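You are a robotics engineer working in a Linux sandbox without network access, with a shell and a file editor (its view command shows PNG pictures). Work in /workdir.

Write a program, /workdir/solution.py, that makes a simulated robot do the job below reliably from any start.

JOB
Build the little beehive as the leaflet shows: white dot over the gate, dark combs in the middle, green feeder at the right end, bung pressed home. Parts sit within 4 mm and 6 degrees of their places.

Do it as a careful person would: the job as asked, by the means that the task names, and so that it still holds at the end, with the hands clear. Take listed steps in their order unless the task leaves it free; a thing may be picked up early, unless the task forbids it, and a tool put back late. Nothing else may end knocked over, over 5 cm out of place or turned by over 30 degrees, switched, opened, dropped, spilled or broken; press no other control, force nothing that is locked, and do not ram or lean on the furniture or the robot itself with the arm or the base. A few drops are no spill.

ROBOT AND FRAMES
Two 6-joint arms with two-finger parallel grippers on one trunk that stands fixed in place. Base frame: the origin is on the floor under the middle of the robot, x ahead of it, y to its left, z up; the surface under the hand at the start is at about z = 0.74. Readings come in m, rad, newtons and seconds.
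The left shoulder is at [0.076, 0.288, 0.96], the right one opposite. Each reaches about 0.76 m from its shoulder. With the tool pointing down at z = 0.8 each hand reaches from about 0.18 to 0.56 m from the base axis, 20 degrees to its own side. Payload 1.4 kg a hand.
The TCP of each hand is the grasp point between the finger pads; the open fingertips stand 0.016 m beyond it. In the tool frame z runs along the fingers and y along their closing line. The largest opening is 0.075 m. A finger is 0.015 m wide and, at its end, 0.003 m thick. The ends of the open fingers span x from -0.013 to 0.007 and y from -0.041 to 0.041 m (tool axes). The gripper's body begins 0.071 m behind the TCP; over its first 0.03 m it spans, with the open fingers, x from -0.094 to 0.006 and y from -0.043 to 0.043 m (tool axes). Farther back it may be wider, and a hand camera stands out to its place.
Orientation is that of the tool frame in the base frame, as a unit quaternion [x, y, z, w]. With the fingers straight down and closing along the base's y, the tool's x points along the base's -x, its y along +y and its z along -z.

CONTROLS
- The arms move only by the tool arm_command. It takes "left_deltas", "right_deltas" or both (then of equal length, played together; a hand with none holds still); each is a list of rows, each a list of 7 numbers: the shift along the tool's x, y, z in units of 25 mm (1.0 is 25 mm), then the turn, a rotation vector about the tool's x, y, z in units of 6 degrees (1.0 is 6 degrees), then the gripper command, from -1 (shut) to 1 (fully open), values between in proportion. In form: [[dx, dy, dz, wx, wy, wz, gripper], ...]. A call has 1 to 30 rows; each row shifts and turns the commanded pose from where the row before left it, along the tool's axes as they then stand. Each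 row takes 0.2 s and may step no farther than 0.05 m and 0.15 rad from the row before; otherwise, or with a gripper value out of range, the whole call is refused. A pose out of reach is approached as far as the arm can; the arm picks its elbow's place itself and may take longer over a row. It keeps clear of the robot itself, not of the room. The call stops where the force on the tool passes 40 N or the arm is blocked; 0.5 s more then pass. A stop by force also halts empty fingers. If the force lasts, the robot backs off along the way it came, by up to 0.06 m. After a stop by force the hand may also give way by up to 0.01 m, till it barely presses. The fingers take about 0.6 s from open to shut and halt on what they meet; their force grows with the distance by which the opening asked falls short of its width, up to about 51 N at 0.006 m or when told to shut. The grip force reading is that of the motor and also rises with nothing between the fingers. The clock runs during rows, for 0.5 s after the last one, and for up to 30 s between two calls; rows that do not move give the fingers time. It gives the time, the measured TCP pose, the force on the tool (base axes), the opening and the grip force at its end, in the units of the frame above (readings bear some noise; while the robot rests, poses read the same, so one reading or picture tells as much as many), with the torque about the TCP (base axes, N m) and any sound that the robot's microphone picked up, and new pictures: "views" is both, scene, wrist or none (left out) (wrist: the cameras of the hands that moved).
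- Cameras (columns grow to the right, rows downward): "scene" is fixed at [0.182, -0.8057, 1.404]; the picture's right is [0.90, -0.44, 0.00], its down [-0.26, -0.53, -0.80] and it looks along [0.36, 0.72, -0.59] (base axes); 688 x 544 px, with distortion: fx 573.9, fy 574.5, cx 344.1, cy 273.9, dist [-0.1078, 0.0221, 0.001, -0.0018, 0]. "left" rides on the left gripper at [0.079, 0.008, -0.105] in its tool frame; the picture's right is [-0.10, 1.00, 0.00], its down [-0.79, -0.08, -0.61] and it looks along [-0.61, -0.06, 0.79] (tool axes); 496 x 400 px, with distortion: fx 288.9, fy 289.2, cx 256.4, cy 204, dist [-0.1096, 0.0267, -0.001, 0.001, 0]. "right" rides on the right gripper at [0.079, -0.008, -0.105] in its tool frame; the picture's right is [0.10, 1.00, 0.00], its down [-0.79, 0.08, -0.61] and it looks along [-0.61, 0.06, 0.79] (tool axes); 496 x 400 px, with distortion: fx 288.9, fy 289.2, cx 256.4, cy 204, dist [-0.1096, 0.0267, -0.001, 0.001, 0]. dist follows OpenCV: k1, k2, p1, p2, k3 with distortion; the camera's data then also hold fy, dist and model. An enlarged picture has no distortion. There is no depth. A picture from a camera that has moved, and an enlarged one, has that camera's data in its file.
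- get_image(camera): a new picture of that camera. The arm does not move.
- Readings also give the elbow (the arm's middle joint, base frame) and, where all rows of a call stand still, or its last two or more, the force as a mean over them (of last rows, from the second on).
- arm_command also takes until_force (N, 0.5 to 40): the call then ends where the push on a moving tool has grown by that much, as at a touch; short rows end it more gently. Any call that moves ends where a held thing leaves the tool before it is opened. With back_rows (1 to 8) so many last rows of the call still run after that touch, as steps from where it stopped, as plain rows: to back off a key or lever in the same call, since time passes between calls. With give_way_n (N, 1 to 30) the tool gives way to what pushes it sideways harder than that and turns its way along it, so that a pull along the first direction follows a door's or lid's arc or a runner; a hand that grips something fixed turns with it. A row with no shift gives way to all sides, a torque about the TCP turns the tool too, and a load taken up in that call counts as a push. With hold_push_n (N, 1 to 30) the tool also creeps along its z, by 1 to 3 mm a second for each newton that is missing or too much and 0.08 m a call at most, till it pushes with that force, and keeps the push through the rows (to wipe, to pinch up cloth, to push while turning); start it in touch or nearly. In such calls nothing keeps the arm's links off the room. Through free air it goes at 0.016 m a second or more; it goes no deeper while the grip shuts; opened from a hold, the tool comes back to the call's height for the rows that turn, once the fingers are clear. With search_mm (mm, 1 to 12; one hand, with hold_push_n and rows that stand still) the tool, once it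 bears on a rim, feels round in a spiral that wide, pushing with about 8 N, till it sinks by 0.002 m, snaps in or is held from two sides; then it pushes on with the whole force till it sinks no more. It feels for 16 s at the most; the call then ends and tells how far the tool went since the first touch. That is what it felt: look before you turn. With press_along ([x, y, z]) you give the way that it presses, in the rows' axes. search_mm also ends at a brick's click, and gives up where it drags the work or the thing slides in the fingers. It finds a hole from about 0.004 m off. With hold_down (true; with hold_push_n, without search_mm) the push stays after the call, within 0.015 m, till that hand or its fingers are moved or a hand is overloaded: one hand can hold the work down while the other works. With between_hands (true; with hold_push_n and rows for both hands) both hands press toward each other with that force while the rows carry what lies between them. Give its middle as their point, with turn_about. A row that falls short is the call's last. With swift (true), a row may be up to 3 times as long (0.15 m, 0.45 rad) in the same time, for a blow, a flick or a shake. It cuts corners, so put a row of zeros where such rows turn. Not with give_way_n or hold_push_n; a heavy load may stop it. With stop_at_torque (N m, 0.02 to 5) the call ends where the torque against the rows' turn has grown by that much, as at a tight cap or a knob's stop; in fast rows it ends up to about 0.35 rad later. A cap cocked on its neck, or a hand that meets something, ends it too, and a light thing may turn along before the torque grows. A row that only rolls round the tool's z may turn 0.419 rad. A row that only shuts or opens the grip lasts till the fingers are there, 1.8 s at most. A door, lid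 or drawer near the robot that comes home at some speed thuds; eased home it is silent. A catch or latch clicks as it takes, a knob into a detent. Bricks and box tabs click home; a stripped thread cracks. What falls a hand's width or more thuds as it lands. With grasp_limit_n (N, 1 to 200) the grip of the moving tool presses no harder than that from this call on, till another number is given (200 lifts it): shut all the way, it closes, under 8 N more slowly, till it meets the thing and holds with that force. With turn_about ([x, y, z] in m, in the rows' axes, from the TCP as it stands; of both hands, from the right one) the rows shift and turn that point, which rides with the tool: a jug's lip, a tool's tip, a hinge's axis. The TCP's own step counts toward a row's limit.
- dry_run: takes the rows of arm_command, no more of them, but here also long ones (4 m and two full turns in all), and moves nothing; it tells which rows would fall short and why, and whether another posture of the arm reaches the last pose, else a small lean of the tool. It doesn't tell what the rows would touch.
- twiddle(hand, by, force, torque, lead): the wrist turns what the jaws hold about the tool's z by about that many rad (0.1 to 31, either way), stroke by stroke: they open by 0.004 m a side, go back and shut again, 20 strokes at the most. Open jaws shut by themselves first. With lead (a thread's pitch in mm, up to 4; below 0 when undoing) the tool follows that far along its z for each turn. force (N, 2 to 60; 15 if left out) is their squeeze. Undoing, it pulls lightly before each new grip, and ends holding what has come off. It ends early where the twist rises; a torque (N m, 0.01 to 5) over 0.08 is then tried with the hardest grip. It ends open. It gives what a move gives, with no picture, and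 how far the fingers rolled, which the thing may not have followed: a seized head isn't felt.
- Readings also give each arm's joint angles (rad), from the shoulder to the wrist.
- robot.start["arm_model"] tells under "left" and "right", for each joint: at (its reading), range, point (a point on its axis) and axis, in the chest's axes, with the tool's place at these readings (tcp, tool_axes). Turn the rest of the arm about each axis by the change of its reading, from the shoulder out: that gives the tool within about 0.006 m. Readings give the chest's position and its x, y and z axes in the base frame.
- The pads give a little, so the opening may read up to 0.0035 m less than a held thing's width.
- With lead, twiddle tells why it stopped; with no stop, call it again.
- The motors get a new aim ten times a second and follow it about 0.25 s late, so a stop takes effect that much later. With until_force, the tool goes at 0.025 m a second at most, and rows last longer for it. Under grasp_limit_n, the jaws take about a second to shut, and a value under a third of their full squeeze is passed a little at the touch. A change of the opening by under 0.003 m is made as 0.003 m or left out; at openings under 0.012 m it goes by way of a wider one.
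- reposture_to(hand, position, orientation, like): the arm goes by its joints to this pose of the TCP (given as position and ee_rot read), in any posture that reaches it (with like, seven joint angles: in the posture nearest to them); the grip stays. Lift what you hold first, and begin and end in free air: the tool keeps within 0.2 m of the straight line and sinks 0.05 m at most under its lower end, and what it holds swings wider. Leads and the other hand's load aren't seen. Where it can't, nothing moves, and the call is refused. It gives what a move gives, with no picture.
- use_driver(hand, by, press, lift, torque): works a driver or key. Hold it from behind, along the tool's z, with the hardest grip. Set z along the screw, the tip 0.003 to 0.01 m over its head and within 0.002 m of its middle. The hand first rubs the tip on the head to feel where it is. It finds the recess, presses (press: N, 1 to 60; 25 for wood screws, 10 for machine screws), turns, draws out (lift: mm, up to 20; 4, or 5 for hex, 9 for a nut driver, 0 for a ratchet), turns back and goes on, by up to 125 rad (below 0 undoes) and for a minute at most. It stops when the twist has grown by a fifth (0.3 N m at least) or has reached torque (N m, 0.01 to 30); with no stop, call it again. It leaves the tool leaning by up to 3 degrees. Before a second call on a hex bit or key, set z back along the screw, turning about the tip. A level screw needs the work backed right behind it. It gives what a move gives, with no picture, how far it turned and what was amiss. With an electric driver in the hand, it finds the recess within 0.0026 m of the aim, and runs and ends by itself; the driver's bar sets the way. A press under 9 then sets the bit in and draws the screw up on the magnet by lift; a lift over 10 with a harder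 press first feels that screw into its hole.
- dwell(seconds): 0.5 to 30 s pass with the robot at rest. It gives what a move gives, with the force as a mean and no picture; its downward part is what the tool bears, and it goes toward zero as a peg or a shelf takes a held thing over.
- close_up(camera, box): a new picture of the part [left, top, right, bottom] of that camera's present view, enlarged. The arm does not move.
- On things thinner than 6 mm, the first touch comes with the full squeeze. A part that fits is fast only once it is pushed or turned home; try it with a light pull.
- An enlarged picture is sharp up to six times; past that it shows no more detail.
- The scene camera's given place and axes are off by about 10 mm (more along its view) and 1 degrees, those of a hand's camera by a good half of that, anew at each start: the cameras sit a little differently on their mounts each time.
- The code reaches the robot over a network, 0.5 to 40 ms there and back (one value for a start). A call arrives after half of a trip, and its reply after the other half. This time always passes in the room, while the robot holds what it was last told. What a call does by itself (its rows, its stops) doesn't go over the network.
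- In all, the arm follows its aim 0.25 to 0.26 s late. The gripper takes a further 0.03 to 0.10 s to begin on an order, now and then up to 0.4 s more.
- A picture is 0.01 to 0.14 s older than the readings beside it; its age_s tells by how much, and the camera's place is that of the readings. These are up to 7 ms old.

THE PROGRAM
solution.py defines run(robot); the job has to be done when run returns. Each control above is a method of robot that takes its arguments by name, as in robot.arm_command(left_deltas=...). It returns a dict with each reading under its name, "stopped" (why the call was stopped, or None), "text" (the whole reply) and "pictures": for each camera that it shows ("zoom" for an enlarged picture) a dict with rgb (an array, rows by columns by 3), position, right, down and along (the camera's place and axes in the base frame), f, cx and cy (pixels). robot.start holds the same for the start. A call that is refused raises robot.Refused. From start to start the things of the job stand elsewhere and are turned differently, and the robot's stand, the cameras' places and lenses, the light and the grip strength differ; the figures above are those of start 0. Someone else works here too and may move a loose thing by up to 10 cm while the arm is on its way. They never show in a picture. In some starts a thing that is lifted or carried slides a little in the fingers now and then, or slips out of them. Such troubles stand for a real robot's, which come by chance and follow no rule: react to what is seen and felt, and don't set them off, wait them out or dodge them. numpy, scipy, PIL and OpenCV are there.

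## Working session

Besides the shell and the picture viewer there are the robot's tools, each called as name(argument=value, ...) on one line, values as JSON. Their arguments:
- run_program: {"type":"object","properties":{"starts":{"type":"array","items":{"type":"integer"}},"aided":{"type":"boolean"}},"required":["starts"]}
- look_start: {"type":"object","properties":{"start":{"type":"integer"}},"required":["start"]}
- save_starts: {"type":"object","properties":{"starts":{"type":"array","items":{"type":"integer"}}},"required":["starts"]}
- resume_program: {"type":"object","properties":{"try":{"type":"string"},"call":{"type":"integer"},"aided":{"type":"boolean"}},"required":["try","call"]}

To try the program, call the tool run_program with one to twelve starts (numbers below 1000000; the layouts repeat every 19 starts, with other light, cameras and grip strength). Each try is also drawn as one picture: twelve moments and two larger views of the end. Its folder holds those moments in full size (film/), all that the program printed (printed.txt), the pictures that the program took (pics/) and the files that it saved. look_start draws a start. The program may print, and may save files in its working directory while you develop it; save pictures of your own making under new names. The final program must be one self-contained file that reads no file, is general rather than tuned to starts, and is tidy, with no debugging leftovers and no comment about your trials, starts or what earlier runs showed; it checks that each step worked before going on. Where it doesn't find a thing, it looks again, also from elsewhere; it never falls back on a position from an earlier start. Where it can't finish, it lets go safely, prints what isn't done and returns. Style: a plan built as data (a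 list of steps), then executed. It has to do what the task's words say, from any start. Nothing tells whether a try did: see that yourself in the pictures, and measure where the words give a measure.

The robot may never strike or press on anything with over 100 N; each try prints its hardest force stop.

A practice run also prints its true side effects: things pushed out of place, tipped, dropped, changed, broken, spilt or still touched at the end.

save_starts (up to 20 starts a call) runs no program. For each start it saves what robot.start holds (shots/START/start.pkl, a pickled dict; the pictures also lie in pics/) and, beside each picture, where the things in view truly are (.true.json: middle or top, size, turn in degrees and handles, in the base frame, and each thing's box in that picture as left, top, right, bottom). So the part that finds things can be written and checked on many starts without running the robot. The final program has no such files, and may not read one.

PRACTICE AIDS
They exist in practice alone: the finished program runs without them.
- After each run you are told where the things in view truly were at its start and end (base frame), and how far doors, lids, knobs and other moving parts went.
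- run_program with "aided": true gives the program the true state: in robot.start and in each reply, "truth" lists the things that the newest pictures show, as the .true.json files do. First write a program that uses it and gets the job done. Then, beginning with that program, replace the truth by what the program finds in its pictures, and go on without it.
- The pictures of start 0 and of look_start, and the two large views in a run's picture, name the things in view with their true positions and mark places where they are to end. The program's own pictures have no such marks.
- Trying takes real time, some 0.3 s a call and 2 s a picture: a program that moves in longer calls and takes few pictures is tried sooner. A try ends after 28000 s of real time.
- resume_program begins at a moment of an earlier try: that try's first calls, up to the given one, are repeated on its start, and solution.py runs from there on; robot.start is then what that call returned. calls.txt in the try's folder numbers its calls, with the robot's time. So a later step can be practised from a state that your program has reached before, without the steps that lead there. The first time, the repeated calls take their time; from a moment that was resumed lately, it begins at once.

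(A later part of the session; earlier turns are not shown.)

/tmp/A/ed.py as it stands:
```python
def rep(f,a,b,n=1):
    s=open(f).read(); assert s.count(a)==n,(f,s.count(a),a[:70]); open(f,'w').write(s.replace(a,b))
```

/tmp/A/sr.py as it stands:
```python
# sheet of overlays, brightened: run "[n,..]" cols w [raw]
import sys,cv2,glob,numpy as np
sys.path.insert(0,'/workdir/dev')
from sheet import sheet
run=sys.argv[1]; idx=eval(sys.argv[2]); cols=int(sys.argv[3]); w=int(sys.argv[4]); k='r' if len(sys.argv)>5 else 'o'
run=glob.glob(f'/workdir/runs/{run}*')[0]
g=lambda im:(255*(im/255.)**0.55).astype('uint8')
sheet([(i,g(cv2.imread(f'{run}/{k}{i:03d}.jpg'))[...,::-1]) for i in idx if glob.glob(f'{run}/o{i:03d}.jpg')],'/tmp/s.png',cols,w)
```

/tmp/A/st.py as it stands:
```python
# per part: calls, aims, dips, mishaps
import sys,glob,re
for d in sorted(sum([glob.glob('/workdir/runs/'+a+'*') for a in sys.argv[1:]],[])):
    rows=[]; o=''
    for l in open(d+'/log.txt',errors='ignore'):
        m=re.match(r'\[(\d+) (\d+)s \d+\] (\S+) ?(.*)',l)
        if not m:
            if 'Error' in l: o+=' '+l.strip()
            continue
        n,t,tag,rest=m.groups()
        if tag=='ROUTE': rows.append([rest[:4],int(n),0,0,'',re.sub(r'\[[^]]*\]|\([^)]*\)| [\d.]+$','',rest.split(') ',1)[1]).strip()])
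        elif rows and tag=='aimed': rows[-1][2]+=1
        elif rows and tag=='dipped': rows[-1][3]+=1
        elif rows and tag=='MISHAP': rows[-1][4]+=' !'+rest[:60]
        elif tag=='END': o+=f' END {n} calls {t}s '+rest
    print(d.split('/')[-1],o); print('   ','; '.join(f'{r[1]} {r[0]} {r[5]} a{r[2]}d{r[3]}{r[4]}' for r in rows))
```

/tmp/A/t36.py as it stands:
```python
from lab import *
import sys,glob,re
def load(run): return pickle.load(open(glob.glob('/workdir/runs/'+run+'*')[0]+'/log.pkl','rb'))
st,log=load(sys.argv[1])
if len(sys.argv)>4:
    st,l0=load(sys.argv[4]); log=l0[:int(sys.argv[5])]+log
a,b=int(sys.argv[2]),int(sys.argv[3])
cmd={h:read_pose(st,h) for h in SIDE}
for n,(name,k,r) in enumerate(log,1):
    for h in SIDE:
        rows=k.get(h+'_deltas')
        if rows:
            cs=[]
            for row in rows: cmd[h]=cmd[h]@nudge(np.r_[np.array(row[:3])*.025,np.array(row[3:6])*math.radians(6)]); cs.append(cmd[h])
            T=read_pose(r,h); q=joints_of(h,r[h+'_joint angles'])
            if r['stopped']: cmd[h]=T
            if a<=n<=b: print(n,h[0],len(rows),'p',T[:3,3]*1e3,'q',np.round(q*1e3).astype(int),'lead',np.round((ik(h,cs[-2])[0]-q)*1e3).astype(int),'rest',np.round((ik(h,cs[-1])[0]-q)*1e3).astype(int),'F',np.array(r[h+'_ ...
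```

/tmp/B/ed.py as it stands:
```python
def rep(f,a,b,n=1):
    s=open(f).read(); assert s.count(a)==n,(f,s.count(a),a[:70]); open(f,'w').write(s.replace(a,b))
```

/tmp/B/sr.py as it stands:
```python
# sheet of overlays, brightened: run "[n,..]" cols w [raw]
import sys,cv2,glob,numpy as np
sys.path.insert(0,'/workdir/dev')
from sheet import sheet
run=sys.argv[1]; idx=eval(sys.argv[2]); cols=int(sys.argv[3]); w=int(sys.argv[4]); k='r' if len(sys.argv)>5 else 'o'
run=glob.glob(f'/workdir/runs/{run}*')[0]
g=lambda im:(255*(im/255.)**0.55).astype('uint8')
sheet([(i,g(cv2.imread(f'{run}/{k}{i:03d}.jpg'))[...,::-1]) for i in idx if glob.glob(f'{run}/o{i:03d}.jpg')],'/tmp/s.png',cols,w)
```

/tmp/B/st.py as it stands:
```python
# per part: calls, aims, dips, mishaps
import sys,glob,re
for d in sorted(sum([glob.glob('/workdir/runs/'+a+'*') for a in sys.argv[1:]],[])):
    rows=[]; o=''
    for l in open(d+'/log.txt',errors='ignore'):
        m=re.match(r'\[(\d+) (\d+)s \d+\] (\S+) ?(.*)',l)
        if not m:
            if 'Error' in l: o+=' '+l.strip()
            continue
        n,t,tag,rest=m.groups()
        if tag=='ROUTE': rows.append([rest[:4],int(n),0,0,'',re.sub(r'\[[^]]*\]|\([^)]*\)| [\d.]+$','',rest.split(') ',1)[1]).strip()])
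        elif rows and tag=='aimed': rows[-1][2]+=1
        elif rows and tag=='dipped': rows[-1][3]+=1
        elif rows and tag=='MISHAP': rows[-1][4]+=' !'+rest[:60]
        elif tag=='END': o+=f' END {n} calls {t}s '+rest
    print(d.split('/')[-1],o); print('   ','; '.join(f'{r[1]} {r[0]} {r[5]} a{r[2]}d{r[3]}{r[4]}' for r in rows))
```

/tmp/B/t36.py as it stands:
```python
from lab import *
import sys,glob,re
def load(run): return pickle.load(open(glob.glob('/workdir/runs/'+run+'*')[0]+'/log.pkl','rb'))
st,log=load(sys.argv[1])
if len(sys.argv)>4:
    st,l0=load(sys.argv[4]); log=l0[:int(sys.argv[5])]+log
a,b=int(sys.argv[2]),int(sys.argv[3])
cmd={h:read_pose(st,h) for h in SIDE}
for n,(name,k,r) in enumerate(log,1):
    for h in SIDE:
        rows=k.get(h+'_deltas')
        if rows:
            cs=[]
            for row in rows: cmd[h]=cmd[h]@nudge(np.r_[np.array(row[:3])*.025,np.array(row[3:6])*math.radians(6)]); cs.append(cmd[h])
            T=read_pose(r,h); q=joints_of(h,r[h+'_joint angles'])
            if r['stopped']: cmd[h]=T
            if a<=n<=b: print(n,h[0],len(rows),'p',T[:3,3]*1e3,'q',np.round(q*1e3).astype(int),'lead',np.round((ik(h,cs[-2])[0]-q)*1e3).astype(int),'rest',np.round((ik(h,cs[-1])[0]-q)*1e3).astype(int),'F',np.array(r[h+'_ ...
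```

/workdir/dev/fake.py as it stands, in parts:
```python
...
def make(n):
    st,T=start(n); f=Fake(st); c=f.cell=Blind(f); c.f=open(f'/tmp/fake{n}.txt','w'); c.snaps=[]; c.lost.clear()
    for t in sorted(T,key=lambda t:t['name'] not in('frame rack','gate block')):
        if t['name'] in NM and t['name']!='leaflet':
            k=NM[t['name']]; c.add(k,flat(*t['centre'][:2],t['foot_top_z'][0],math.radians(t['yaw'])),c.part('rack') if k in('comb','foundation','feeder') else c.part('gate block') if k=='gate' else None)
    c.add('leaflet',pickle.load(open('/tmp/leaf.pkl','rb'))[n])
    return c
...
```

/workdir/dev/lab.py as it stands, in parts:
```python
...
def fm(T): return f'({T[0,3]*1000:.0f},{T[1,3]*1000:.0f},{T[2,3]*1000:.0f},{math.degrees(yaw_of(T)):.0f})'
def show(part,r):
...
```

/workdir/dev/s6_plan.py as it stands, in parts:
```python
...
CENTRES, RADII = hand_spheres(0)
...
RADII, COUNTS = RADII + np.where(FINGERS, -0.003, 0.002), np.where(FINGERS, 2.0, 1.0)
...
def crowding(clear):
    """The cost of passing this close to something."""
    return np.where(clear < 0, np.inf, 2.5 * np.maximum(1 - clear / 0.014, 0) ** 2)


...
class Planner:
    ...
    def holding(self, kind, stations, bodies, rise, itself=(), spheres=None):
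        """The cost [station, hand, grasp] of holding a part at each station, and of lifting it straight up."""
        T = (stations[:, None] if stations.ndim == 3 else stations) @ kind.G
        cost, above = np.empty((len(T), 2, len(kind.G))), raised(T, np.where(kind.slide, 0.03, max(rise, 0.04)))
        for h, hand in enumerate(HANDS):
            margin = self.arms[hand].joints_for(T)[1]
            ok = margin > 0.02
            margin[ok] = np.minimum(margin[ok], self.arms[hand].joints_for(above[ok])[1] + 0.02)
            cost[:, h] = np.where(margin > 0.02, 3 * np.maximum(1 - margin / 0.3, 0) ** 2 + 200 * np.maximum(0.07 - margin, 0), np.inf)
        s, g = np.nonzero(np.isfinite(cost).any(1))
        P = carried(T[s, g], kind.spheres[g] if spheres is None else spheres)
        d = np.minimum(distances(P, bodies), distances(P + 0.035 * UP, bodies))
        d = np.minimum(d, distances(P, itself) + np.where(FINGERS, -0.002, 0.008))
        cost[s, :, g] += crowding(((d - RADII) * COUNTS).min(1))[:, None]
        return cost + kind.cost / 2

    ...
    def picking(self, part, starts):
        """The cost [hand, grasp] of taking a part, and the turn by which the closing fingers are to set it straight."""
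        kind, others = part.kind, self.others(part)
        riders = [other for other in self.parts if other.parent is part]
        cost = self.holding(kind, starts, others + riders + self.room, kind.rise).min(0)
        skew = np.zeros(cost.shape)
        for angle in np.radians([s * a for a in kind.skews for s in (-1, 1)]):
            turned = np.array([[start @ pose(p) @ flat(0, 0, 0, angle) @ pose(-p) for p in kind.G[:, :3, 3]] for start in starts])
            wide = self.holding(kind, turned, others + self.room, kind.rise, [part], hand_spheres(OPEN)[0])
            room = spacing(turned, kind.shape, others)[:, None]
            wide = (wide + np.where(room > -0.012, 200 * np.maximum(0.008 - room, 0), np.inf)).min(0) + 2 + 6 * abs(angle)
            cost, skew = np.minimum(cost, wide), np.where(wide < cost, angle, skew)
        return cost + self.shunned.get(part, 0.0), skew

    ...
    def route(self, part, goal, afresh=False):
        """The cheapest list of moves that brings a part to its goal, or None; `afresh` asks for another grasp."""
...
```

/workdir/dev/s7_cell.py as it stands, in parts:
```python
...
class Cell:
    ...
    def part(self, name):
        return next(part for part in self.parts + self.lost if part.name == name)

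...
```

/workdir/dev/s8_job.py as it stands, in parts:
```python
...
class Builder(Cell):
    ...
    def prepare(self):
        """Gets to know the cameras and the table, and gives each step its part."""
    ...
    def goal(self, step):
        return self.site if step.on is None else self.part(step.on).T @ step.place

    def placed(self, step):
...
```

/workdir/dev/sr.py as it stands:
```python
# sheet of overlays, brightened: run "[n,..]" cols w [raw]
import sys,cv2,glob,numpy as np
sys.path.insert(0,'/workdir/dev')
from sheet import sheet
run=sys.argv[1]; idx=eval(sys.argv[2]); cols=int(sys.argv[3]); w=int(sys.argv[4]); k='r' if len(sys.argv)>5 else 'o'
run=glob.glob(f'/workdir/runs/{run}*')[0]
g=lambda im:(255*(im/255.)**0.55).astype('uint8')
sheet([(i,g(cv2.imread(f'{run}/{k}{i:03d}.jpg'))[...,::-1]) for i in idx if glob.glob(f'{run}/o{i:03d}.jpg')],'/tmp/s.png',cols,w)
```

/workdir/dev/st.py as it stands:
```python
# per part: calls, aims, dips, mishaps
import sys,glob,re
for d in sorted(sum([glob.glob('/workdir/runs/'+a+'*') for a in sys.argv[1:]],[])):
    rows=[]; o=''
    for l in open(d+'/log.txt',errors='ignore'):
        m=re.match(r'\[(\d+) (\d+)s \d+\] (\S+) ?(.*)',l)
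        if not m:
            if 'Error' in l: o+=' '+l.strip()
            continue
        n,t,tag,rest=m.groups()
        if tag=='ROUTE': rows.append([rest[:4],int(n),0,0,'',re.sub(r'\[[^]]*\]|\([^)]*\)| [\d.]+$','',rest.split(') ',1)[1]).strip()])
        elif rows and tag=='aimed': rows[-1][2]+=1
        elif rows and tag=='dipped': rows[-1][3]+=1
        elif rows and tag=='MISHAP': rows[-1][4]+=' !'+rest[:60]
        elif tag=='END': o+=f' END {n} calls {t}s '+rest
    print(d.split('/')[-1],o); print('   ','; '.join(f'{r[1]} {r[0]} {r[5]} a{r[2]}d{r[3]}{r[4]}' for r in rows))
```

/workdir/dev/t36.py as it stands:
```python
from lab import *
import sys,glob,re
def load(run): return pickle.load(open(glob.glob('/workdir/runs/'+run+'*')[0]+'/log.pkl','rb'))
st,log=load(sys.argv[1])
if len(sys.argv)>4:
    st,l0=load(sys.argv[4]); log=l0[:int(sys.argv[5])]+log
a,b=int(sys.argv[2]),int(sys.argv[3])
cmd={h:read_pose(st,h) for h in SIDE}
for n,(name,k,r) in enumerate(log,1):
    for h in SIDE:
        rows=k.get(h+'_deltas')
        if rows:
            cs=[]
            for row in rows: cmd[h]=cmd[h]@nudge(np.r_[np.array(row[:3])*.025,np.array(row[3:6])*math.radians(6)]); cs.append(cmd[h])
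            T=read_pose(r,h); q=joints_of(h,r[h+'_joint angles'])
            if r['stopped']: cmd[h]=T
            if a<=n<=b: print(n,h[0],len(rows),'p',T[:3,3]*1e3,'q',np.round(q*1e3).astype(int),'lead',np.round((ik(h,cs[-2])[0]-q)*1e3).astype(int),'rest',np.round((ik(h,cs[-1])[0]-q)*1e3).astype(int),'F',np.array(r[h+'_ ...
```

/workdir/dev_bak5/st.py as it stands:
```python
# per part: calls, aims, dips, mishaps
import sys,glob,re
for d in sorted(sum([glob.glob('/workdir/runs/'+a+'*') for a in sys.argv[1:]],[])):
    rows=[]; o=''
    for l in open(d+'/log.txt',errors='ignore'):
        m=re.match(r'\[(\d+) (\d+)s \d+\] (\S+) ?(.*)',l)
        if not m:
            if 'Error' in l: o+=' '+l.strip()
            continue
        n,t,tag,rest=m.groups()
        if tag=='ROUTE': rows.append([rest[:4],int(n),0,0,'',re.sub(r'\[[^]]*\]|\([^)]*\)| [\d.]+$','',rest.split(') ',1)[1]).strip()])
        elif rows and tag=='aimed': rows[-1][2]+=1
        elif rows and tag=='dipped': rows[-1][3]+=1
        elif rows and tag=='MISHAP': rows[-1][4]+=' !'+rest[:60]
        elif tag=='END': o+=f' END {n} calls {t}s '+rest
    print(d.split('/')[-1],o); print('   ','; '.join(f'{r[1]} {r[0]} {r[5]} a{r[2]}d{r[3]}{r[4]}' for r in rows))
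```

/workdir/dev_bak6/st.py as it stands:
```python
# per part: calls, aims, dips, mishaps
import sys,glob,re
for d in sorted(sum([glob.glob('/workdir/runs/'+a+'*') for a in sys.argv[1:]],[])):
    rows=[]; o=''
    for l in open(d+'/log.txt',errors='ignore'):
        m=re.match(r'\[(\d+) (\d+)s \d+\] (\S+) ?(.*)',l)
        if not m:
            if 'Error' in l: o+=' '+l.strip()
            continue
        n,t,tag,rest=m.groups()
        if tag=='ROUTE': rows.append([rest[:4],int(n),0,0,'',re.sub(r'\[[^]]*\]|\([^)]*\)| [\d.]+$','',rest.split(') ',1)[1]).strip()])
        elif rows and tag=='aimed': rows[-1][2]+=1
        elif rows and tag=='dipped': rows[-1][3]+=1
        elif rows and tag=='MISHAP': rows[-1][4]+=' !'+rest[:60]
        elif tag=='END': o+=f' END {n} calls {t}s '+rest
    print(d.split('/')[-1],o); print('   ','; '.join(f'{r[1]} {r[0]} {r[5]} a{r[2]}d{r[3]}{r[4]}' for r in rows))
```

View /tmp/s.png

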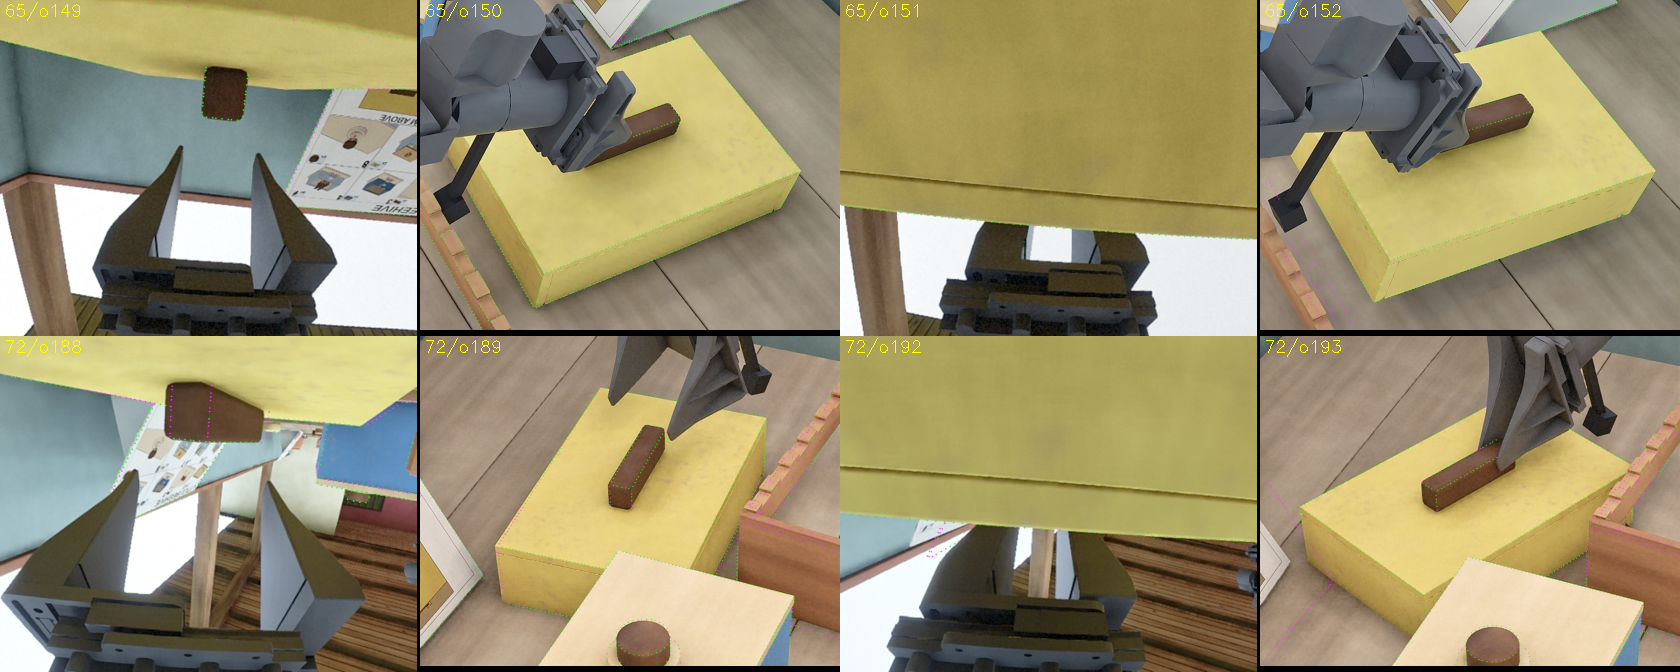

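```bash
cd /workdir/dev; cat > /tmp/e.py <<'E'
from ed import rep
f='s6_plan.py'
rep(f,"np.where(room > -0.012, 200 * np.maximum(0.008 - room, 0), np.inf)","np.where(room > -0.012, 450 * np.maximum(0.012 - room, 0), np.inf)")
rep(f,"cost[s, :, g] += crowding(((d - RADII) * COUNTS).min(1))[:, None]","cost[s, :, g] += crowding(((d - RADII) * COUNTS).min(1) / (1 + kind.weight / 5))[:, None]")
E
PYTHONPATH=. python3 /tmp/e.py; cat > t57.py <<'E'
# routes for all layouts, assuming perfect execution
from fake import *
import os; os.chdir('/tmp')
for n in eval(sys.argv[1]):
    c=make(n); mt=c.planner.map_table; mt(np.array([[0.3,0]]*5)); c.planner.map_table=lambda x:0; c.prepare(); o=f'{n} {fm(c.site)}'
    for s in c.steps:
        if c.placed(s): continue
        r=c.planner.route(s.part,c.goal(s))
        o+=f' | {s.name[:3]} '+(re.sub(r'\[[^]]*\]|\([^)]*\)','',show(s.part,r))+f'{c.planner.last:.0f}' if r else 'NONE') if (re:=__import__('re')) else 0
        T=c.goal(s); s.part.parent=c.part(s.on) if s.on else None; s.part.T=T
    print(o,flush=True)
E
export OMP_NUM_THREADS=1 OPENBLAS_NUM_THREADS=1; (python3 t57.py "range(0,10)" > /tmp/a.txt 2>&1 &) ; python3 t57.py "range(10,19)" > /tmp/b.txt 2>&1; sleep 45; cat /tmp/a.txt /tmp/b.txt
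```

```text
0 (564,-32,740,-99) | flo l25s>0 | gat r25>1 | box l54>3 | com r54>1 | com r45>1 | fou l62>3 | fou r62>2 | fou r45>1 | fee r35>1 | cro l45>1 | bun r45>1 | roo r70~15>10
1 (510,-30,740,79) | flo r45s>2 | gat r45>1 | box l12>1 | com r35>1 | com r45>1 | fou r25>0 | fou r25>0 | fou r45>1 | fee r54>2 | cro l35>1 | bun r35>1 | roo r45>3
2 (545,-6,740,164) | flo l35s>2 | gat l35>1 | box l45>2 | com r54>1 | com r45>1 | fou r62>3 | fou r54>2 | fou r35>1 | fee r35>1 | cro l45>1 | bun r35>1 | roo r54~-40>9
3 (658,19,740,135) | flo l45s>l54s>14 | gat l54>4 | box l62>6 | com r62>3 | com r62>3 | fou r62>4 | fou r62>3 | fou r62>2 | fee r54>2 | cro l54>3 | bun l54>1 | roo r70=l62>13
4 (575,43,740,124) | flo l35s>2 | gat l45>1 | box l54>l45>17 | com r45>1 | com r45>1 | fou r45>1 | fou r45>1 | fou r45>1 | fee r45>1 | cro l35>1 | bun l45>1 | roo r62~50=l45>19
5 (574,4,740,-97) | flo l25s>0 | gat l35>1 | box l35>4 | com r62>2 | com r54>1 | fou l54>1 | fou r62>4 | fou r54>1 | fee r45>1 | cro l45>1 | bun l45>1 | roo r70>4
6 (606,28,740,-76) | flo l25s>0 | gat l35>1 | box l54>2 | com r62>2 | com r54>2 | fou l54>2 | fou r62>3 | fou r54>1 | fee r54>2 | cro l45>1 | bun l54>1 | roo r45~-40=l70>20
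7 (540,180,740,-78) | flo l12s>0 | gat l12>0 | box l45>4 | com l35>1 | com r62>5 | fou l25>0 | fou l54>2 | fou r62>3 | fee l45>1 | cro l25>0 | bun l25>0 | roo l70~15>9
8 (616,-26,740,-43) | flo l54>14 | gat l45>1 | box l62>3 | com r54>1 | com r54>2 | fou r54>1 | fou r54>1 | fou r54>3 | fee r54>5 | cro l54>3 | bun r54>1 | roo r70=l62>14
10 (506,210,740,-108) | flo l12s>0 | gat l12>0 | box l35>1 | com l25>0 | com r45=l54>11 | fou l25>0 | fou l45>1 | fou l62>2 | fee l35>1 | cro l25>0 | bun l45>1 | roo r70>3
11 (520,-6,740,-92) | flo l12s>0 | gat r12>0 | box l35>1 | com r45>1 | com r45>1 | fou r62>2 | fou r54>2 | fou r35>1 | fee r35>1 | cro l35>1 | bun r35>1 | roo r62~-50>12
12 (604,71,740,123) | flo l35s>2 | gat l54>2 | box l54>2 | com r54>1 | com r54>1 | fou r54>2 | fou r54>1 | fou r54>1 | fee r54>2 | cro l45>1 | bun l45>1 | roo r70~15=l54>15
13 (535,-65,740,-106) | flo l35>10 | gat r12>0 | box l62>6 | com r45>1 | com r45>1 | fou r62>2 | fou r54>1 | fou r35>1 | fee r25>0 | cro l45>1 | bun r35>1 | roo r62~-28>9
14 (502,6,740,-96) | flo l12s>0 | gat l12>0 | box l12>3 | com r45>1 | com r45>1 | fou r62>3 | fou r54>2 | fou r35>1 | fee r35>1 | cro l35>1 | bun r35>1 | roo r54~-15>12
15 (539,43,740,157) | flo l25s>0 | gat l25>0 | box l45>4 | com r54>1 | com r45>1 | fou r62>2 | fou r54>1 | fou r45>1 | fee r35>1 | cro l35>1 | bun l45>1 | roo r70~-28>14
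16 (645,13,740,-113) | flo l35s>1 | gat l12>r54>13 | box l70>l70>24 | com l62>5 | com r70>7 | fou l62>2 | fou r45=l54>10 | fou r70>4 | fee r62>2 | cro l54>3 | bun l54>3 | roo r70~50>15
17 (640,-20,740,-47) | flo r35s>l45s>14 | gat l54>1 | box l45>2 | com r54>2 | com r62>2 | fou r54>2 | fou r54>2 | fou r62>3 | fee r62>4 | cro l54>5 | bun r54>2 | roo r62~-50=l62>21
18 (611,-75,740,146) | flo l45s>1 | gat l54>1 | box l54>2 | com r45>2 | com r45>1 | fou r62>3 | fou r54>2 | fou r45>1 | fee r35>1 | cro l54>5 | bun r45>1 | roo r70~15>9
```

run_program(starts=[145,71,72,75,62,119], aided=true)

```text
start 145: the program ran to its end; ended at 928 s after 459 calls; force stops 0; side effects: none; picture: runs/030_start145/film.png
truly, at the start (base frame, m): hive floor middle [0.657, 0.002, 0.758], turned 87.0 degrees; entrance gate middle [0.478, -0.002, 0.765], turned -72.0 degrees; hive box middle [0.688, 0.391, 0.795], turned -110.0 degrees; foundation frame middle [0.484, -0.221, 0.797], turned -92.0 degrees; foundation frame middle [0.48, -0.344, 0.797], turned -92.0 degrees; comb frame middle [0.482, -0.262, 0.797], turned -92.0 degrees; comb frame middle [0.477, -0.426, 0.797], turned -92.0 degrees; foundation frame middle [0.478, -0.385, 0.797], turned -92.0 degrees; frame feeder middle [0.481, -0.303, 0.797], turned -92.0 degrees; crown board middle [0.473, 0.335, 0.752], turned -84.0 degrees; hive roof middle [0.737, -0.389, 0.785], turned -57.0 degrees; cork bung middle [0.424, -0.147, 0.755], turned 13.0 degrees; gate block middle [0.478, -0.002, 0.748], turned -72.0 degrees; frame rack middle [0.48, -0.324, 0.789], turned -92.0 degrees
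truly, at the end (base frame, m): hive floor middle [0.6, 0.074, 0.758], turned 126.0 degrees; hive box middle [0.586, 0.065, 0.813], turned 126.0 degrees; hive roof middle [0.588, 0.064, 0.901], turned 126.0 degrees; frame rack middle [0.483, -0.325, 0.789], turned -92.0 degrees
The beehive is built.

start 71: the program ran to its end; ended at 831 s after 417 calls; force stops 0; side effects: none; picture: runs/030_start71/film.png
truly, at the start (base frame, m): hive floor middle [0.547, 0.054, 0.758], turned -86.0 degrees; entrance gate middle [0.374, 0.077, 0.765], turned -97.0 degrees; hive box middle [0.611, 0.351, 0.795], turned -92.0 degrees; foundation frame middle [0.371, -0.185, 0.797], turned -86.0 degrees; foundation frame middle [0.379, -0.308, 0.797], turned -86.0 degrees; comb frame middle [0.374, -0.226, 0.797], turned -86.0 degrees; comb frame middle [0.385, -0.39, 0.797], turned -86.0 degrees; foundation frame middle [0.382, -0.349, 0.797], turned -86.0 degrees; frame feeder middle [0.376, -0.267, 0.797], turned -86.0 degrees; crown board middle [0.41, 0.417, 0.752], turned 81.0 degrees; hive roof middle [0.57, -0.274, 0.785], turned -89.0 degrees; cork bung middle [0.299, 0.032, 0.755], turned -84.0 degrees; frame rack middle [0.378, -0.287, 0.789], turned -86.0 degrees; gate block middle [0.374, 0.077, 0.748], turned -97.0 degrees
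truly, at the end (base frame, m): hive floor middle [0.511, 0.033, 0.758], turned -91.0 degrees; entrance gate middle [0.444, 0.035, 0.778], turned -91.0 degrees; hive box middle [0.528, 0.034, 0.813], turned -91.0 degrees; crown board middle [0.528, 0.035, 0.88], turned 90.0 degrees; hive roof middle [0.528, 0.034, 0.901], turned 90.0 degrees; cork bung middle [0.528, 0.035, 0.893], turned -12.0 degrees; frame rack middle [0.382, -0.287, 0.789], turned -86.0 degrees
The beehive is built.

start 72: the program ran to its end; ended at 462 s after 213 calls; force stops 0; side effects: none; picture: runs/030_start72/film.png
truly, at the start (base frame, m): hive floor middle [0.601, 0.065, 0.758], turned 167.0 degrees; entrance gate middle [0.364, 0.097, 0.765], turned -73.0 degrees; hive box middle [0.658, 0.345, 0.795], turned -84.0 degrees; foundation frame middle [0.475, -0.2, 0.797], turned -95.0 degrees; foundation frame middle [0.464, -0.323, 0.797], turned -95.0 degrees; comb frame middle [0.471, -0.241, 0.797], turned -95.0 degrees; comb frame middle [0.456, -0.404, 0.797], turned -95.0 degrees; foundation frame middle [0.46, -0.363, 0.797], turned -95.0 degrees; frame feeder middle [0.467, -0.282, 0.797], turned -95.0 degrees; crown board middle [0.466, 0.406, 0.752], turned -89.0 degrees; hive roof middle [0.665, -0.24, 0.785], turned -86.0 degrees; cork bung middle [0.465, -0.111, 0.755], turned -37.0 degrees; gate block middle [0.364, 0.097, 0.748], turned -73.0 degrees; frame rack middle [0.466, -0.302, 0.789], turned -95.0 degrees
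truly, at the end (base frame, m): hive floor middle [0.538, 0.036, 0.758], turned 165.0 degrees; entrance gate middle [0.556, 0.102, 0.778], turned -15.0 degrees; hive box middle [0.533, 0.02, 0.813], turned 165.0 degrees; foundation frame middle [0.476, -0.201, 0.797], turned -94.0 degrees; foundation frame middle [0.467, -0.323, 0.797], turned -94.0 degrees; comb frame middle [0.473, -0.242, 0.797], turned -94.0 degrees; comb frame middle [0.464, -0.406, 0.797], turned -94.0 degrees; foundation frame middle [0.465, -0.364, 0.797], turned -94.0 degrees; frame feeder middle [0.47, -0.283, 0.797], turned -94.0 degrees; crown board middle [0.466, 0.406, 0.752], turned -89.0 degrees; hive roof middle [0.665, -0.24, 0.785], turned -86.0 degrees; cork bung middle [0.465, -0.111, 0.755], turned -37.0 degrees; frame rack middle [0.468, -0.303, 0.789], turned -94.0 degrees
Not done: comb, comb, foundation, foundation, foundation, feeder, crown board, bung, roof

start 75: the program ran to its end; ended at 907 s after 455 calls; force stops 0; side effects: none; picture: runs/030_start75/film.png
truly, at the start (base frame, m): hive floor middle [0.647, -0.008, 0.758], turned 167.0 degrees; entrance gate middle [0.433, -0.015, 0.765], turned -98.0 degrees; hive box middle [0.755, 0.321, 0.795], turned -175.0 degrees; foundation frame middle [0.446, -0.207, 0.797], turned -90.0 degrees; foundation frame middle [0.447, -0.33, 0.797], turned -90.0 degrees; comb frame middle [0.446, -0.248, 0.797], turned -90.0 degrees; comb frame middle [0.447, -0.412, 0.797], turned -90.0 degrees; foundation frame middle [0.447, -0.371, 0.797], turned -90.0 degrees; frame feeder middle [0.446, -0.289, 0.797], turned -90.0 degrees; crown board middle [0.504, 0.35, 0.752], turned -84.0 degrees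; hive roof middle [0.642, -0.39, 0.785], turned -85.0 degrees; cork bung middle [0.42, -0.118, 0.755], turned 88.0 degrees; gate block middle [0.433, -0.015, 0.748], turned -98.0 degrees; frame rack middle [0.446, -0.31, 0.789], turned -90.0 degrees
truly, at the end (base frame, m): hive floor middle [0.628, -0.046, 0.758], turned 150.0 degrees; entrance gate middle [0.661, 0.012, 0.778], turned -30.0 degrees; hive box middle [0.62, -0.061, 0.813], turned 150.0 degrees; crown board middle [0.62, -0.062, 0.88], turned 150.0 degrees; hive roof middle [0.62, -0.06, 0.901], turned -30.0 degrees; frame rack middle [0.449, -0.31, 0.789], turned -90.0 degrees
The beehive is built.

start 62: the program ran to its end; ended at 913 s after 459 calls; force stops 0; side effects: none; picture: runs/030_start62/film.png
truly, at the start (base frame, m): hive floor middle [0.615, 0.051, 0.758], turned -88.0 degrees; entrance gate middle [0.426, 0.059, 0.765], turned -83.0 degrees; hive box middle [0.61, 0.371, 0.795], turned -83.0 degrees; foundation frame middle [0.422, -0.15, 0.797], turned -96.0 degrees; foundation frame middle [0.409, -0.272, 0.797], turned -96.0 degrees; comb frame middle [0.418, -0.191, 0.797], turned -96.0 degrees; comb frame middle [0.4, -0.354, 0.797], turned -96.0 degrees; foundation frame middle [0.405, -0.313, 0.797], turned -96.0 degrees; frame feeder middle [0.413, -0.232, 0.797], turned -96.0 degrees; crown board middle [0.415, 0.339, 0.752], turned -94.0 degrees; hive roof middle [0.657, -0.375, 0.785], turned 124.0 degrees; cork bung middle [0.431, -0.026, 0.755], turned -151.0 degrees; gate block middle [0.426, 0.059, 0.748], turned -83.0 degrees; frame rack middle [0.411, -0.252, 0.789], turned -96.0 degrees
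truly, at the end (base frame, m): hive floor middle [0.583, 0.02, 0.758], turned -74.0 degrees; entrance gate middle [0.518, 0.001, 0.778], turned -75.0 degrees; hive box middle [0.599, 0.023, 0.813], turned -74.0 degrees; hive roof middle [0.6, 0.023, 0.901], turned -74.0 degrees; frame rack middle [0.415, -0.253, 0.789], turned -96.0 degrees; gate block middle [0.427, 0.059, 0.748], turned -83.0 degrees
The beehive is built.

start 119: the program ran to its end; ended at 943 s after 441 calls; force stops 0; side effects: none; picture: runs/030_start119/film.png
truly, at the start (base frame, m): hive floor middle [0.615, 0.051, 0.758], turned -88.0 degrees; entrance gate middle [0.426, 0.059, 0.765], turned -83.0 degrees; hive box middle [0.61, 0.371, 0.795], turned -83.0 degrees; foundation frame middle [0.422, -0.15, 0.797], turned -96.0 degrees; foundation frame middle [0.409, -0.272, 0.797], turned -96.0 degrees; comb frame middle [0.418, -0.191, 0.797], turned -96.0 degrees; comb frame middle [0.4, -0.354, 0.797], turned -96.0 degrees; foundation frame middle [0.405, -0.313, 0.797], turned -96.0 degrees; frame feeder middle [0.413, -0.232, 0.797], turned -96.0 degrees; crown board middle [0.415, 0.339, 0.752], turned -94.0 degrees; hive roof middle [0.657, -0.375, 0.785], turned 124.0 degrees; cork bung middle [0.431, -0.026, 0.755], turned -151.0 degrees; gate block middle [0.426, 0.059, 0.748], turned -83.0 degrees; frame rack middle [0.411, -0.252, 0.789], turned -96.0 degrees
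truly, at the end (base frame, m): hive floor middle [0.579, 0.031, 0.758], turned -75.0 degrees; entrance gate middle [0.514, 0.014, 0.778], turned -75.0 degrees; hive box middle [0.596, 0.035, 0.813], turned -75.0 degrees; hive roof middle [0.596, 0.035, 0.901], turned -76.0 degrees; frame rack middle [0.415, -0.252, 0.789], turned -96.0 degrees
The beehive is built.
```

```bash
cd /workdir/dev; python3 st.py 030; python3 t55.py | grep ^030
```

```text
030_start119  END 441 calls 944s []
    37 floo l25s> a0d0; 53 gate l35> a1d1; 77 box  l35> a1d1; 104 comb r54> a2d2; 139 comb r54> a2d3; 169 foun r62> a2d2; 203 foun r62> a2d2; 234 foun r54> a2d2; 263 feed r54> a2d2; 292 crow l45> a1d1; 318 bung l54> a1d1; 359 crow l45> a1d1; 384 roof r54=l70> a2d2
030_start145  END 459 calls 928s []
    31 floo l35s> a0d0; 53 gate l45> a1d1; 80 box  l54> a1d1; 109 comb r54> a2d3; 142 comb r54> a2d2; 172 foun r54> a3d3; 210 foun r54> a2d3; 247 foun r54> a2d2; 279 feed r54> a2d2; 311 crow l45> a2d1; 344 bung l45> a1d2; 372 crow l45> a1d1; 402 roof r70~15=l45> a2d2
030_start62  END 459 calls 913s []
    44 floo l25s> a0d0; 64 gate l35> a1d1; 88 box  l35> a1d1; 114 comb r54> a2d2; 146 comb r54> a2d3; 175 foun r62> a2d3; 212 foun r54> a2d2; 242 foun r54> a2d3; 277 feed r54> a2d2; 308 crow l45> a1d1; 335 bung l54> a1d1; 372 roof r54=l70> a3d3; 430 roof l70> a2d2
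030_start71  END 417 calls 831s []
    36 floo l12s> a0d0; 58 gate l12> a1d2; 84 box  l12> a1d1; 111 comb r54> a2d2; 149 comb r45> a2d2; 181 foun r62> a2d2; 213 foun r54> a2d2; 245 foun r35> a2d2; 277 feed r35> a2d2; 305 crow l35> a1d1; 330 bung l35> a1d1; 369 roof r62~15> a3d2
030_start72  END 213 calls 462s ['comb', 'comb', 'foundation', 'foundation', 'foundation', 'feeder', 'crown board', 'bung', 'roof']
    30 floo l25s> a0d0; 49 gate l25> a1d1; 76 box  l45> a1d1; 102 comb r54> a0d0 !stopped in row 8 (right hand): the held thing left the tool;; 115 comb r45> a0d0 !the fingers did not get to the comb; 126 comb r62> a0d0 !the fingers did not get to the comb; 137 comb r45> a0d0 !the fingers did not get to the comb; 147 comb r54> a0d0 !the fingers did not get to the comb; 158 comb r70> a0d0 !the fingers did not get to the comb; 169 comb r45> a0d0 !the fingers did not get to the comb; 179 comb r54> a0d0 !the fingers did not get to the comb; 190 comb r70> a0d0 !the fingers did not get to the comb; 201 comb r45> a0d0 !the fingers did not get to the comb; 212 comb NONE a0d0 !the comb is out of reach; 212 comb NONE a0d0 !the comb is out of reach
030_start75  END 455 calls 907s []
    30 floo l45s> a0d0; 51 gate l54> a2d4; 91 box  l54> a1d1; 117 comb r54> a3d2; 152 comb r54> a3d3; 186 foun r62> a0d0 !out of reach; 202 foun > a0d0 !out of reach; 202 foun >r70> a0d0; 212 foun r70> a2d3; 248 foun r62> a3d2; 289 foun r45> a2d2; 318 feed r45> a2d2; 347 crow l54> a0d0 !the crown board is not where it was; 357 crow l54> a1d1; 383 bung r45> a1d1; 422 roof r70~15> a2d2
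030_start119 441 
030_start145 459 
030_start62 459 
030_start71 417 
030_start72 213 
030_start75 455 crown board 86mm dyaw1 calls 350-351 t699 grips 10
```

```bash
cd /workdir/dev; awk -F'[][ ]' '$2>=102 && $2<=127' ../runs/030_start72/log.txt | cut -c1-230; python3 t36.py 030_start72 103 126 | cut -c1-170; cat t40.py | head -20
```

```text
[102 242s 315]   o42  left[ 2.1 -1.6  1.4  0.2  0.7 -0.6] box[ 0.7 -0.3 -4.  -0.2 -0.5  0.2] 
[102 242s 315] left [ 0.2  0.1 -0.7  0.1  0.   0.1] | err [-0.3  0.4 -1. ] t0
[102 242s 315] ROUTE comb (453,-406,749,85) r54[0 0]>(548,12,769,165) 1.3
[107 262s 328]   o44  righ[ 1.3  0.8 -1.4 -0.1  0.1 -0. ] 
[109 267s 330] at grasp [ 1.1 -1.1  1.2 -0.  -0.2  0. ]
[110 269s 331] gap 0.0189
[111 271s 333] MISHAP stopped in row 8 (right hand): the held thing left the tool; the commanded pose is now the measured one
[114 279s 338]   o46  
[114 279s 339] candidate comb (456,-406,749,85) 0.53 0.28
[115 279s 341] best of comb [5.6] 24 [ 3.3 -0.5 -4.8  0.2  3.6 -0.7]
[115 279s 341] tried comb (457,-402,744,84) 0.54 0.56
[115 279s 341]   o47  comb[-2.1  1.5  2.9 -0.9  1.3  1.3] 
[115 279s 341] ROUTE comb (455,-404,747,86) r45[ 0 28]>(550,13,769,165) 2.8
[118 286s 346]   o48 roo:0.7/85/0.4 com:0.6/83/0.3 comb[ 4.3 -0.5  3.7  0.   0.3  0.1] 
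[118 286s 346]   o50 roo:0.7/85/0.4 com:0.6/83/0.3 
[118 286s 346] best of comb [5.7] 82 [ 0. -0.  0.  0.  0. -0.]
[118 286s 346] best of comb [5.6] 82 [-5.7  2.9 -0.2  0.9  3.1 -0.9]
[125 300s 358] at grasp [-14.2   3.9 -13.2   1.3   3.6  -0.5]
[125 300s 358] MISHAP the fingers did not get to the comb
[126 302s 360] ROUTE comb (455,-400,750,86) r62[ 0 14]>(550,13,769,165) 5.3
103 l 30 p [ 378.3  324.5 1009.1] q [ 272  -59 1824  986  546  710] lead [-24   2   5   7   7   6] rest [  1 -14  13  11 -14 -17] F [3.7 0.4 1.1] 0.0218  
104 l 30 p [ 184.8  483.7 1011.5] q [ 970 -408 2035 1089  -12  -31] lead [  2  -1 -13  10  -7 -10] rest [-1  5 -6  3 -1 -4] F [-1.3 -1.1 -1.1] 0.0218  
105 r 30 p [ 449.6 -407.7  901.5] q [-340   37 2431 -311 -203 -119] lead [ -1   9  11 -18   6   4] rest [ -1   1   4 -10   0  -1] F [-1.5  0.2  0. ] 0.0309  
108 r 6 p [ 451.6 -408.1  901.1] q [-339   45 2431 -326 -201 -119] lead [  0  10   2 -18   7  -1] rest [  0   2   2 -10   1  -1] F [0.6 0.3 0.4] 0.0309  
109 r 9 p [ 451.2 -408.   858.2] q [-337  185 2496 -520 -197 -117] lead [ -3  11   3 -17   4   3] rest [-1  2 -4 -9 -2 -1] F [-0.3 -0.5  0.4] 0.0309  
110 r 3 p [ 451.2 -408.2  858.3] q [-339  185 2496 -522 -197 -117] lead [ 1  2 -4 -7 -2 -1] rest [ 1  2 -4 -7 -2 -1] F [-1.   0.4 -0.3] 0.0189  
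111 r 15 p [ 454.6 -409.   933.8] q [-337  -31 2363 -195 -197 -115] lead [  -1  -82 -118  188   -3   -4] rest [   0  -75 -111  179   -1   -3] F [ 0.3 -0.9 -2.8] 0.0 stopp
112 r 3 p [ 453.8 -409.1  932.8] q [-337  -30 2363 -195 -197 -117] lead [ 1  0  0 -3  1  1] rest [ 1  0  0 -3  1  1] F [ 0.2 -0.2 -0.4] 0.03  
113 r 29 p [ 330.4 -376.8  960.9] q [-274   51 1833 1093    7    7] lead [  2  11 -10   2   4   3] rest [-1  3 -3 -3 -1 -2] F [-0.8  0.1 -1.3] 0.03  
116 r 26 p [ 427.6 -397.9  895. ] q [-279  -10 2396  -93  -91 -178] lead [  4  -3   1 -14   8   9] rest [  1 -10   8  -6   3   4] F [ 2.7 -1.2  0. ] 0.03  
119 r 6 p [ 427.4 -391.   901.5] q [-260  -35 2396  -75  -82 -166] lead [ 2 -9  3 11  3  5] rest [ 0 -2  3  3 -3  0] F [ 1.6 -0.5  0.3] 0.03  
120 r 9 p [ 437.8 -392.5  874.8] q [-250   61 2480 -319  -63 -157] lead [ 4 18 19 30  9  7] rest [ 2 11 12 39  3  2] F [0.3 0.1 2.5] 0.03  
121 r 6 p [ 437.5 -393.   874.5] q [-250   63 2478 -318  -63 -159] lead [ 1 26  9 60 10  4] rest [ 1 18  9 52  4  4] F [-1.3  0.1  2.4] 0.03  
122 r 6 p [ 438.  -393.3  874.2] q [-251   66 2475 -312  -63 -159] lead [ 1 33 11 71  5  2] rest [ 1 25 11 62  5  2] F [-0.5  0.8  4.9] 0.03  
123 r 6 p [ 439.  -393.3  873.9] q [-250   72 2464 -304  -63 -161] lead [ 0 34 19 85  6  4] rest [ 0 26 19 76  6  4] F [-1.1  1.5  5.1] 0.03  
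124 r 6 p [ 439.4 -393.5  874. ] q [-250   72 2480 -335  -63 -164] lead [ 0 18 32 84  5  4] rest [ 0 18 25 75  5  4] F [ 0.8 -0.4  5.6] 0.03  
125 r 6 p [ 439. -394.  874.] q [-251   70 2477 -326  -63 -168] lead [  2  19  14 106   5   5] rest [ 2 19 14 97  5  5] F [1.  1.  3.9] 0.03  
126 r 9 p [ 428.6 -391.4  902.7] q [-251  -37 2396  -80  -63 -168] lead [ -1  -8 -13  12   3   0] rest [ 0  0 -6  2  4  1] F [-0.1  0.5 -0.4] 0.03  
from lab import *
import glob
run=glob.glob(f'/workdir/runs/{sys.argv[1]}*')[0] if (sys:=__import__('sys')) else 0
a,b=int(sys.argv[2]),int(sys.argv[3]); names=sys.argv[4].split(',')
st,log=pickle.load(open(run+'/log.pkl','rb'))
off=int(sys.argv[5]) if len(sys.argv)>5 else 0
for i,(n,k,r) in enumerate(log,1+off):
    if a<=i<=b:
        h='left' if 'left_deltas' in k else 'right'
        s=f"{i} {n[:7]} {len(k.get(h+'_deltas',[]))}"
        if n=='arm_command': s+=f" {h[0]} {np.array(r[h+'_position'])*1e3} F{np.array(r[h+'_wrist_force'])} gap {r[h+'_finger_gap']*1e3:.1f} {r['stopped'] or ''}"
        for t in r.get('truth') or []:
            if NM.get(t['name']) in names and (t['name'] not in('comb frame','foundation frame') or t['centre'][2]>.8 or len(sys.argv)>6): s+=f" | {NM[t['name']]} {np.array(t['centre'])*1e3} y{t['yaw']} t{t['tilt']}"
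        print(s)
```

```bash
cd /workdir/dev; python3 t40.py 030_start72 106 118 comb 0 all | grep comb | cut -c1-200; python3 sr.py 030_start72 "[44,45,46,47,48,49]" 3 540
```

```text
106 get_ima 0 | comb [ 471. -241.  797.] y-95.0 t0 | comb [ 456. -404.  797.] y-95.0 t0
107 close_u 0 | comb [ 471. -241.  797.] y-95.0 t0 | comb [ 456. -404.  797.] y-95.0 t0
108 arm_com 6 r [ 451.6 -408.1  901.1] F[0.6 0.3 0.4] gap 30.9  | comb [ 471. -241.  797.] y-95.0 t0 | comb [ 456. -404.  797.] y-95.0 t0
109 arm_com 9 r [ 451.2 -408.   858.2] F[-0.3 -0.5  0.4] gap 30.9  | comb [ 471. -241.  797.] y-95.0 t0 | comb [ 456. -404.  797.] y-95.0 t0
110 arm_com 3 r [ 451.2 -408.2  858.3] F[-1.   0.4 -0.3] gap 18.9  | comb [ 471. -241.  797.] y-95.0 t0 | comb [ 456. -404.  798.] y-95.0 t0
111 arm_com 15 r [ 454.6 -409.   933.8] F[ 0.3 -0.9 -2.8] gap 0.0 stopped in row 8 (right hand): the held thing left the tool; the commanded pose is now the measured one | comb [ 471. -241.  797.] y-9
112 arm_com 3 r [ 453.8 -409.1  932.8] F[ 0.2 -0.2 -0.4] gap 30.0  | comb [ 471. -241.  797.] y-95.0 t0 | comb [ 458. -412.  801.] y-95.0 t6
113 arm_com 29 r [ 330.4 -376.8  960.9] F[-0.8  0.1 -1.3] gap 30.0  | comb [ 471. -241.  797.] y-95.0 t0 | comb [ 458. -412.  801.] y-95.0 t6
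114 get_ima 0 | comb [ 471. -241.  797.] y-95.0 t0 | comb [ 458. -412.  801.] y-95.0 t6
115 close_u 0 | comb [ 471. -241.  797.] y-95.0 t0 | comb [ 458. -412.  801.] y-95.0 t6
116 arm_com 26 r [ 427.6 -397.9  895. ] F[ 2.7 -1.2  0. ] gap 30.0  | comb [ 471. -241.  797.] y-95.0 t0 | comb [ 458. -412.  801.] y-95.0 t6
117 get_ima 0 | comb [ 471. -241.  797.] y-95.0 t0 | comb [ 458. -412.  801.] y-95.0 t6
118 close_u 0 | comb [ 471. -241.  797.] y-95.0 t0 | comb [ 458. -412.  801.] y-95.0 t6
```

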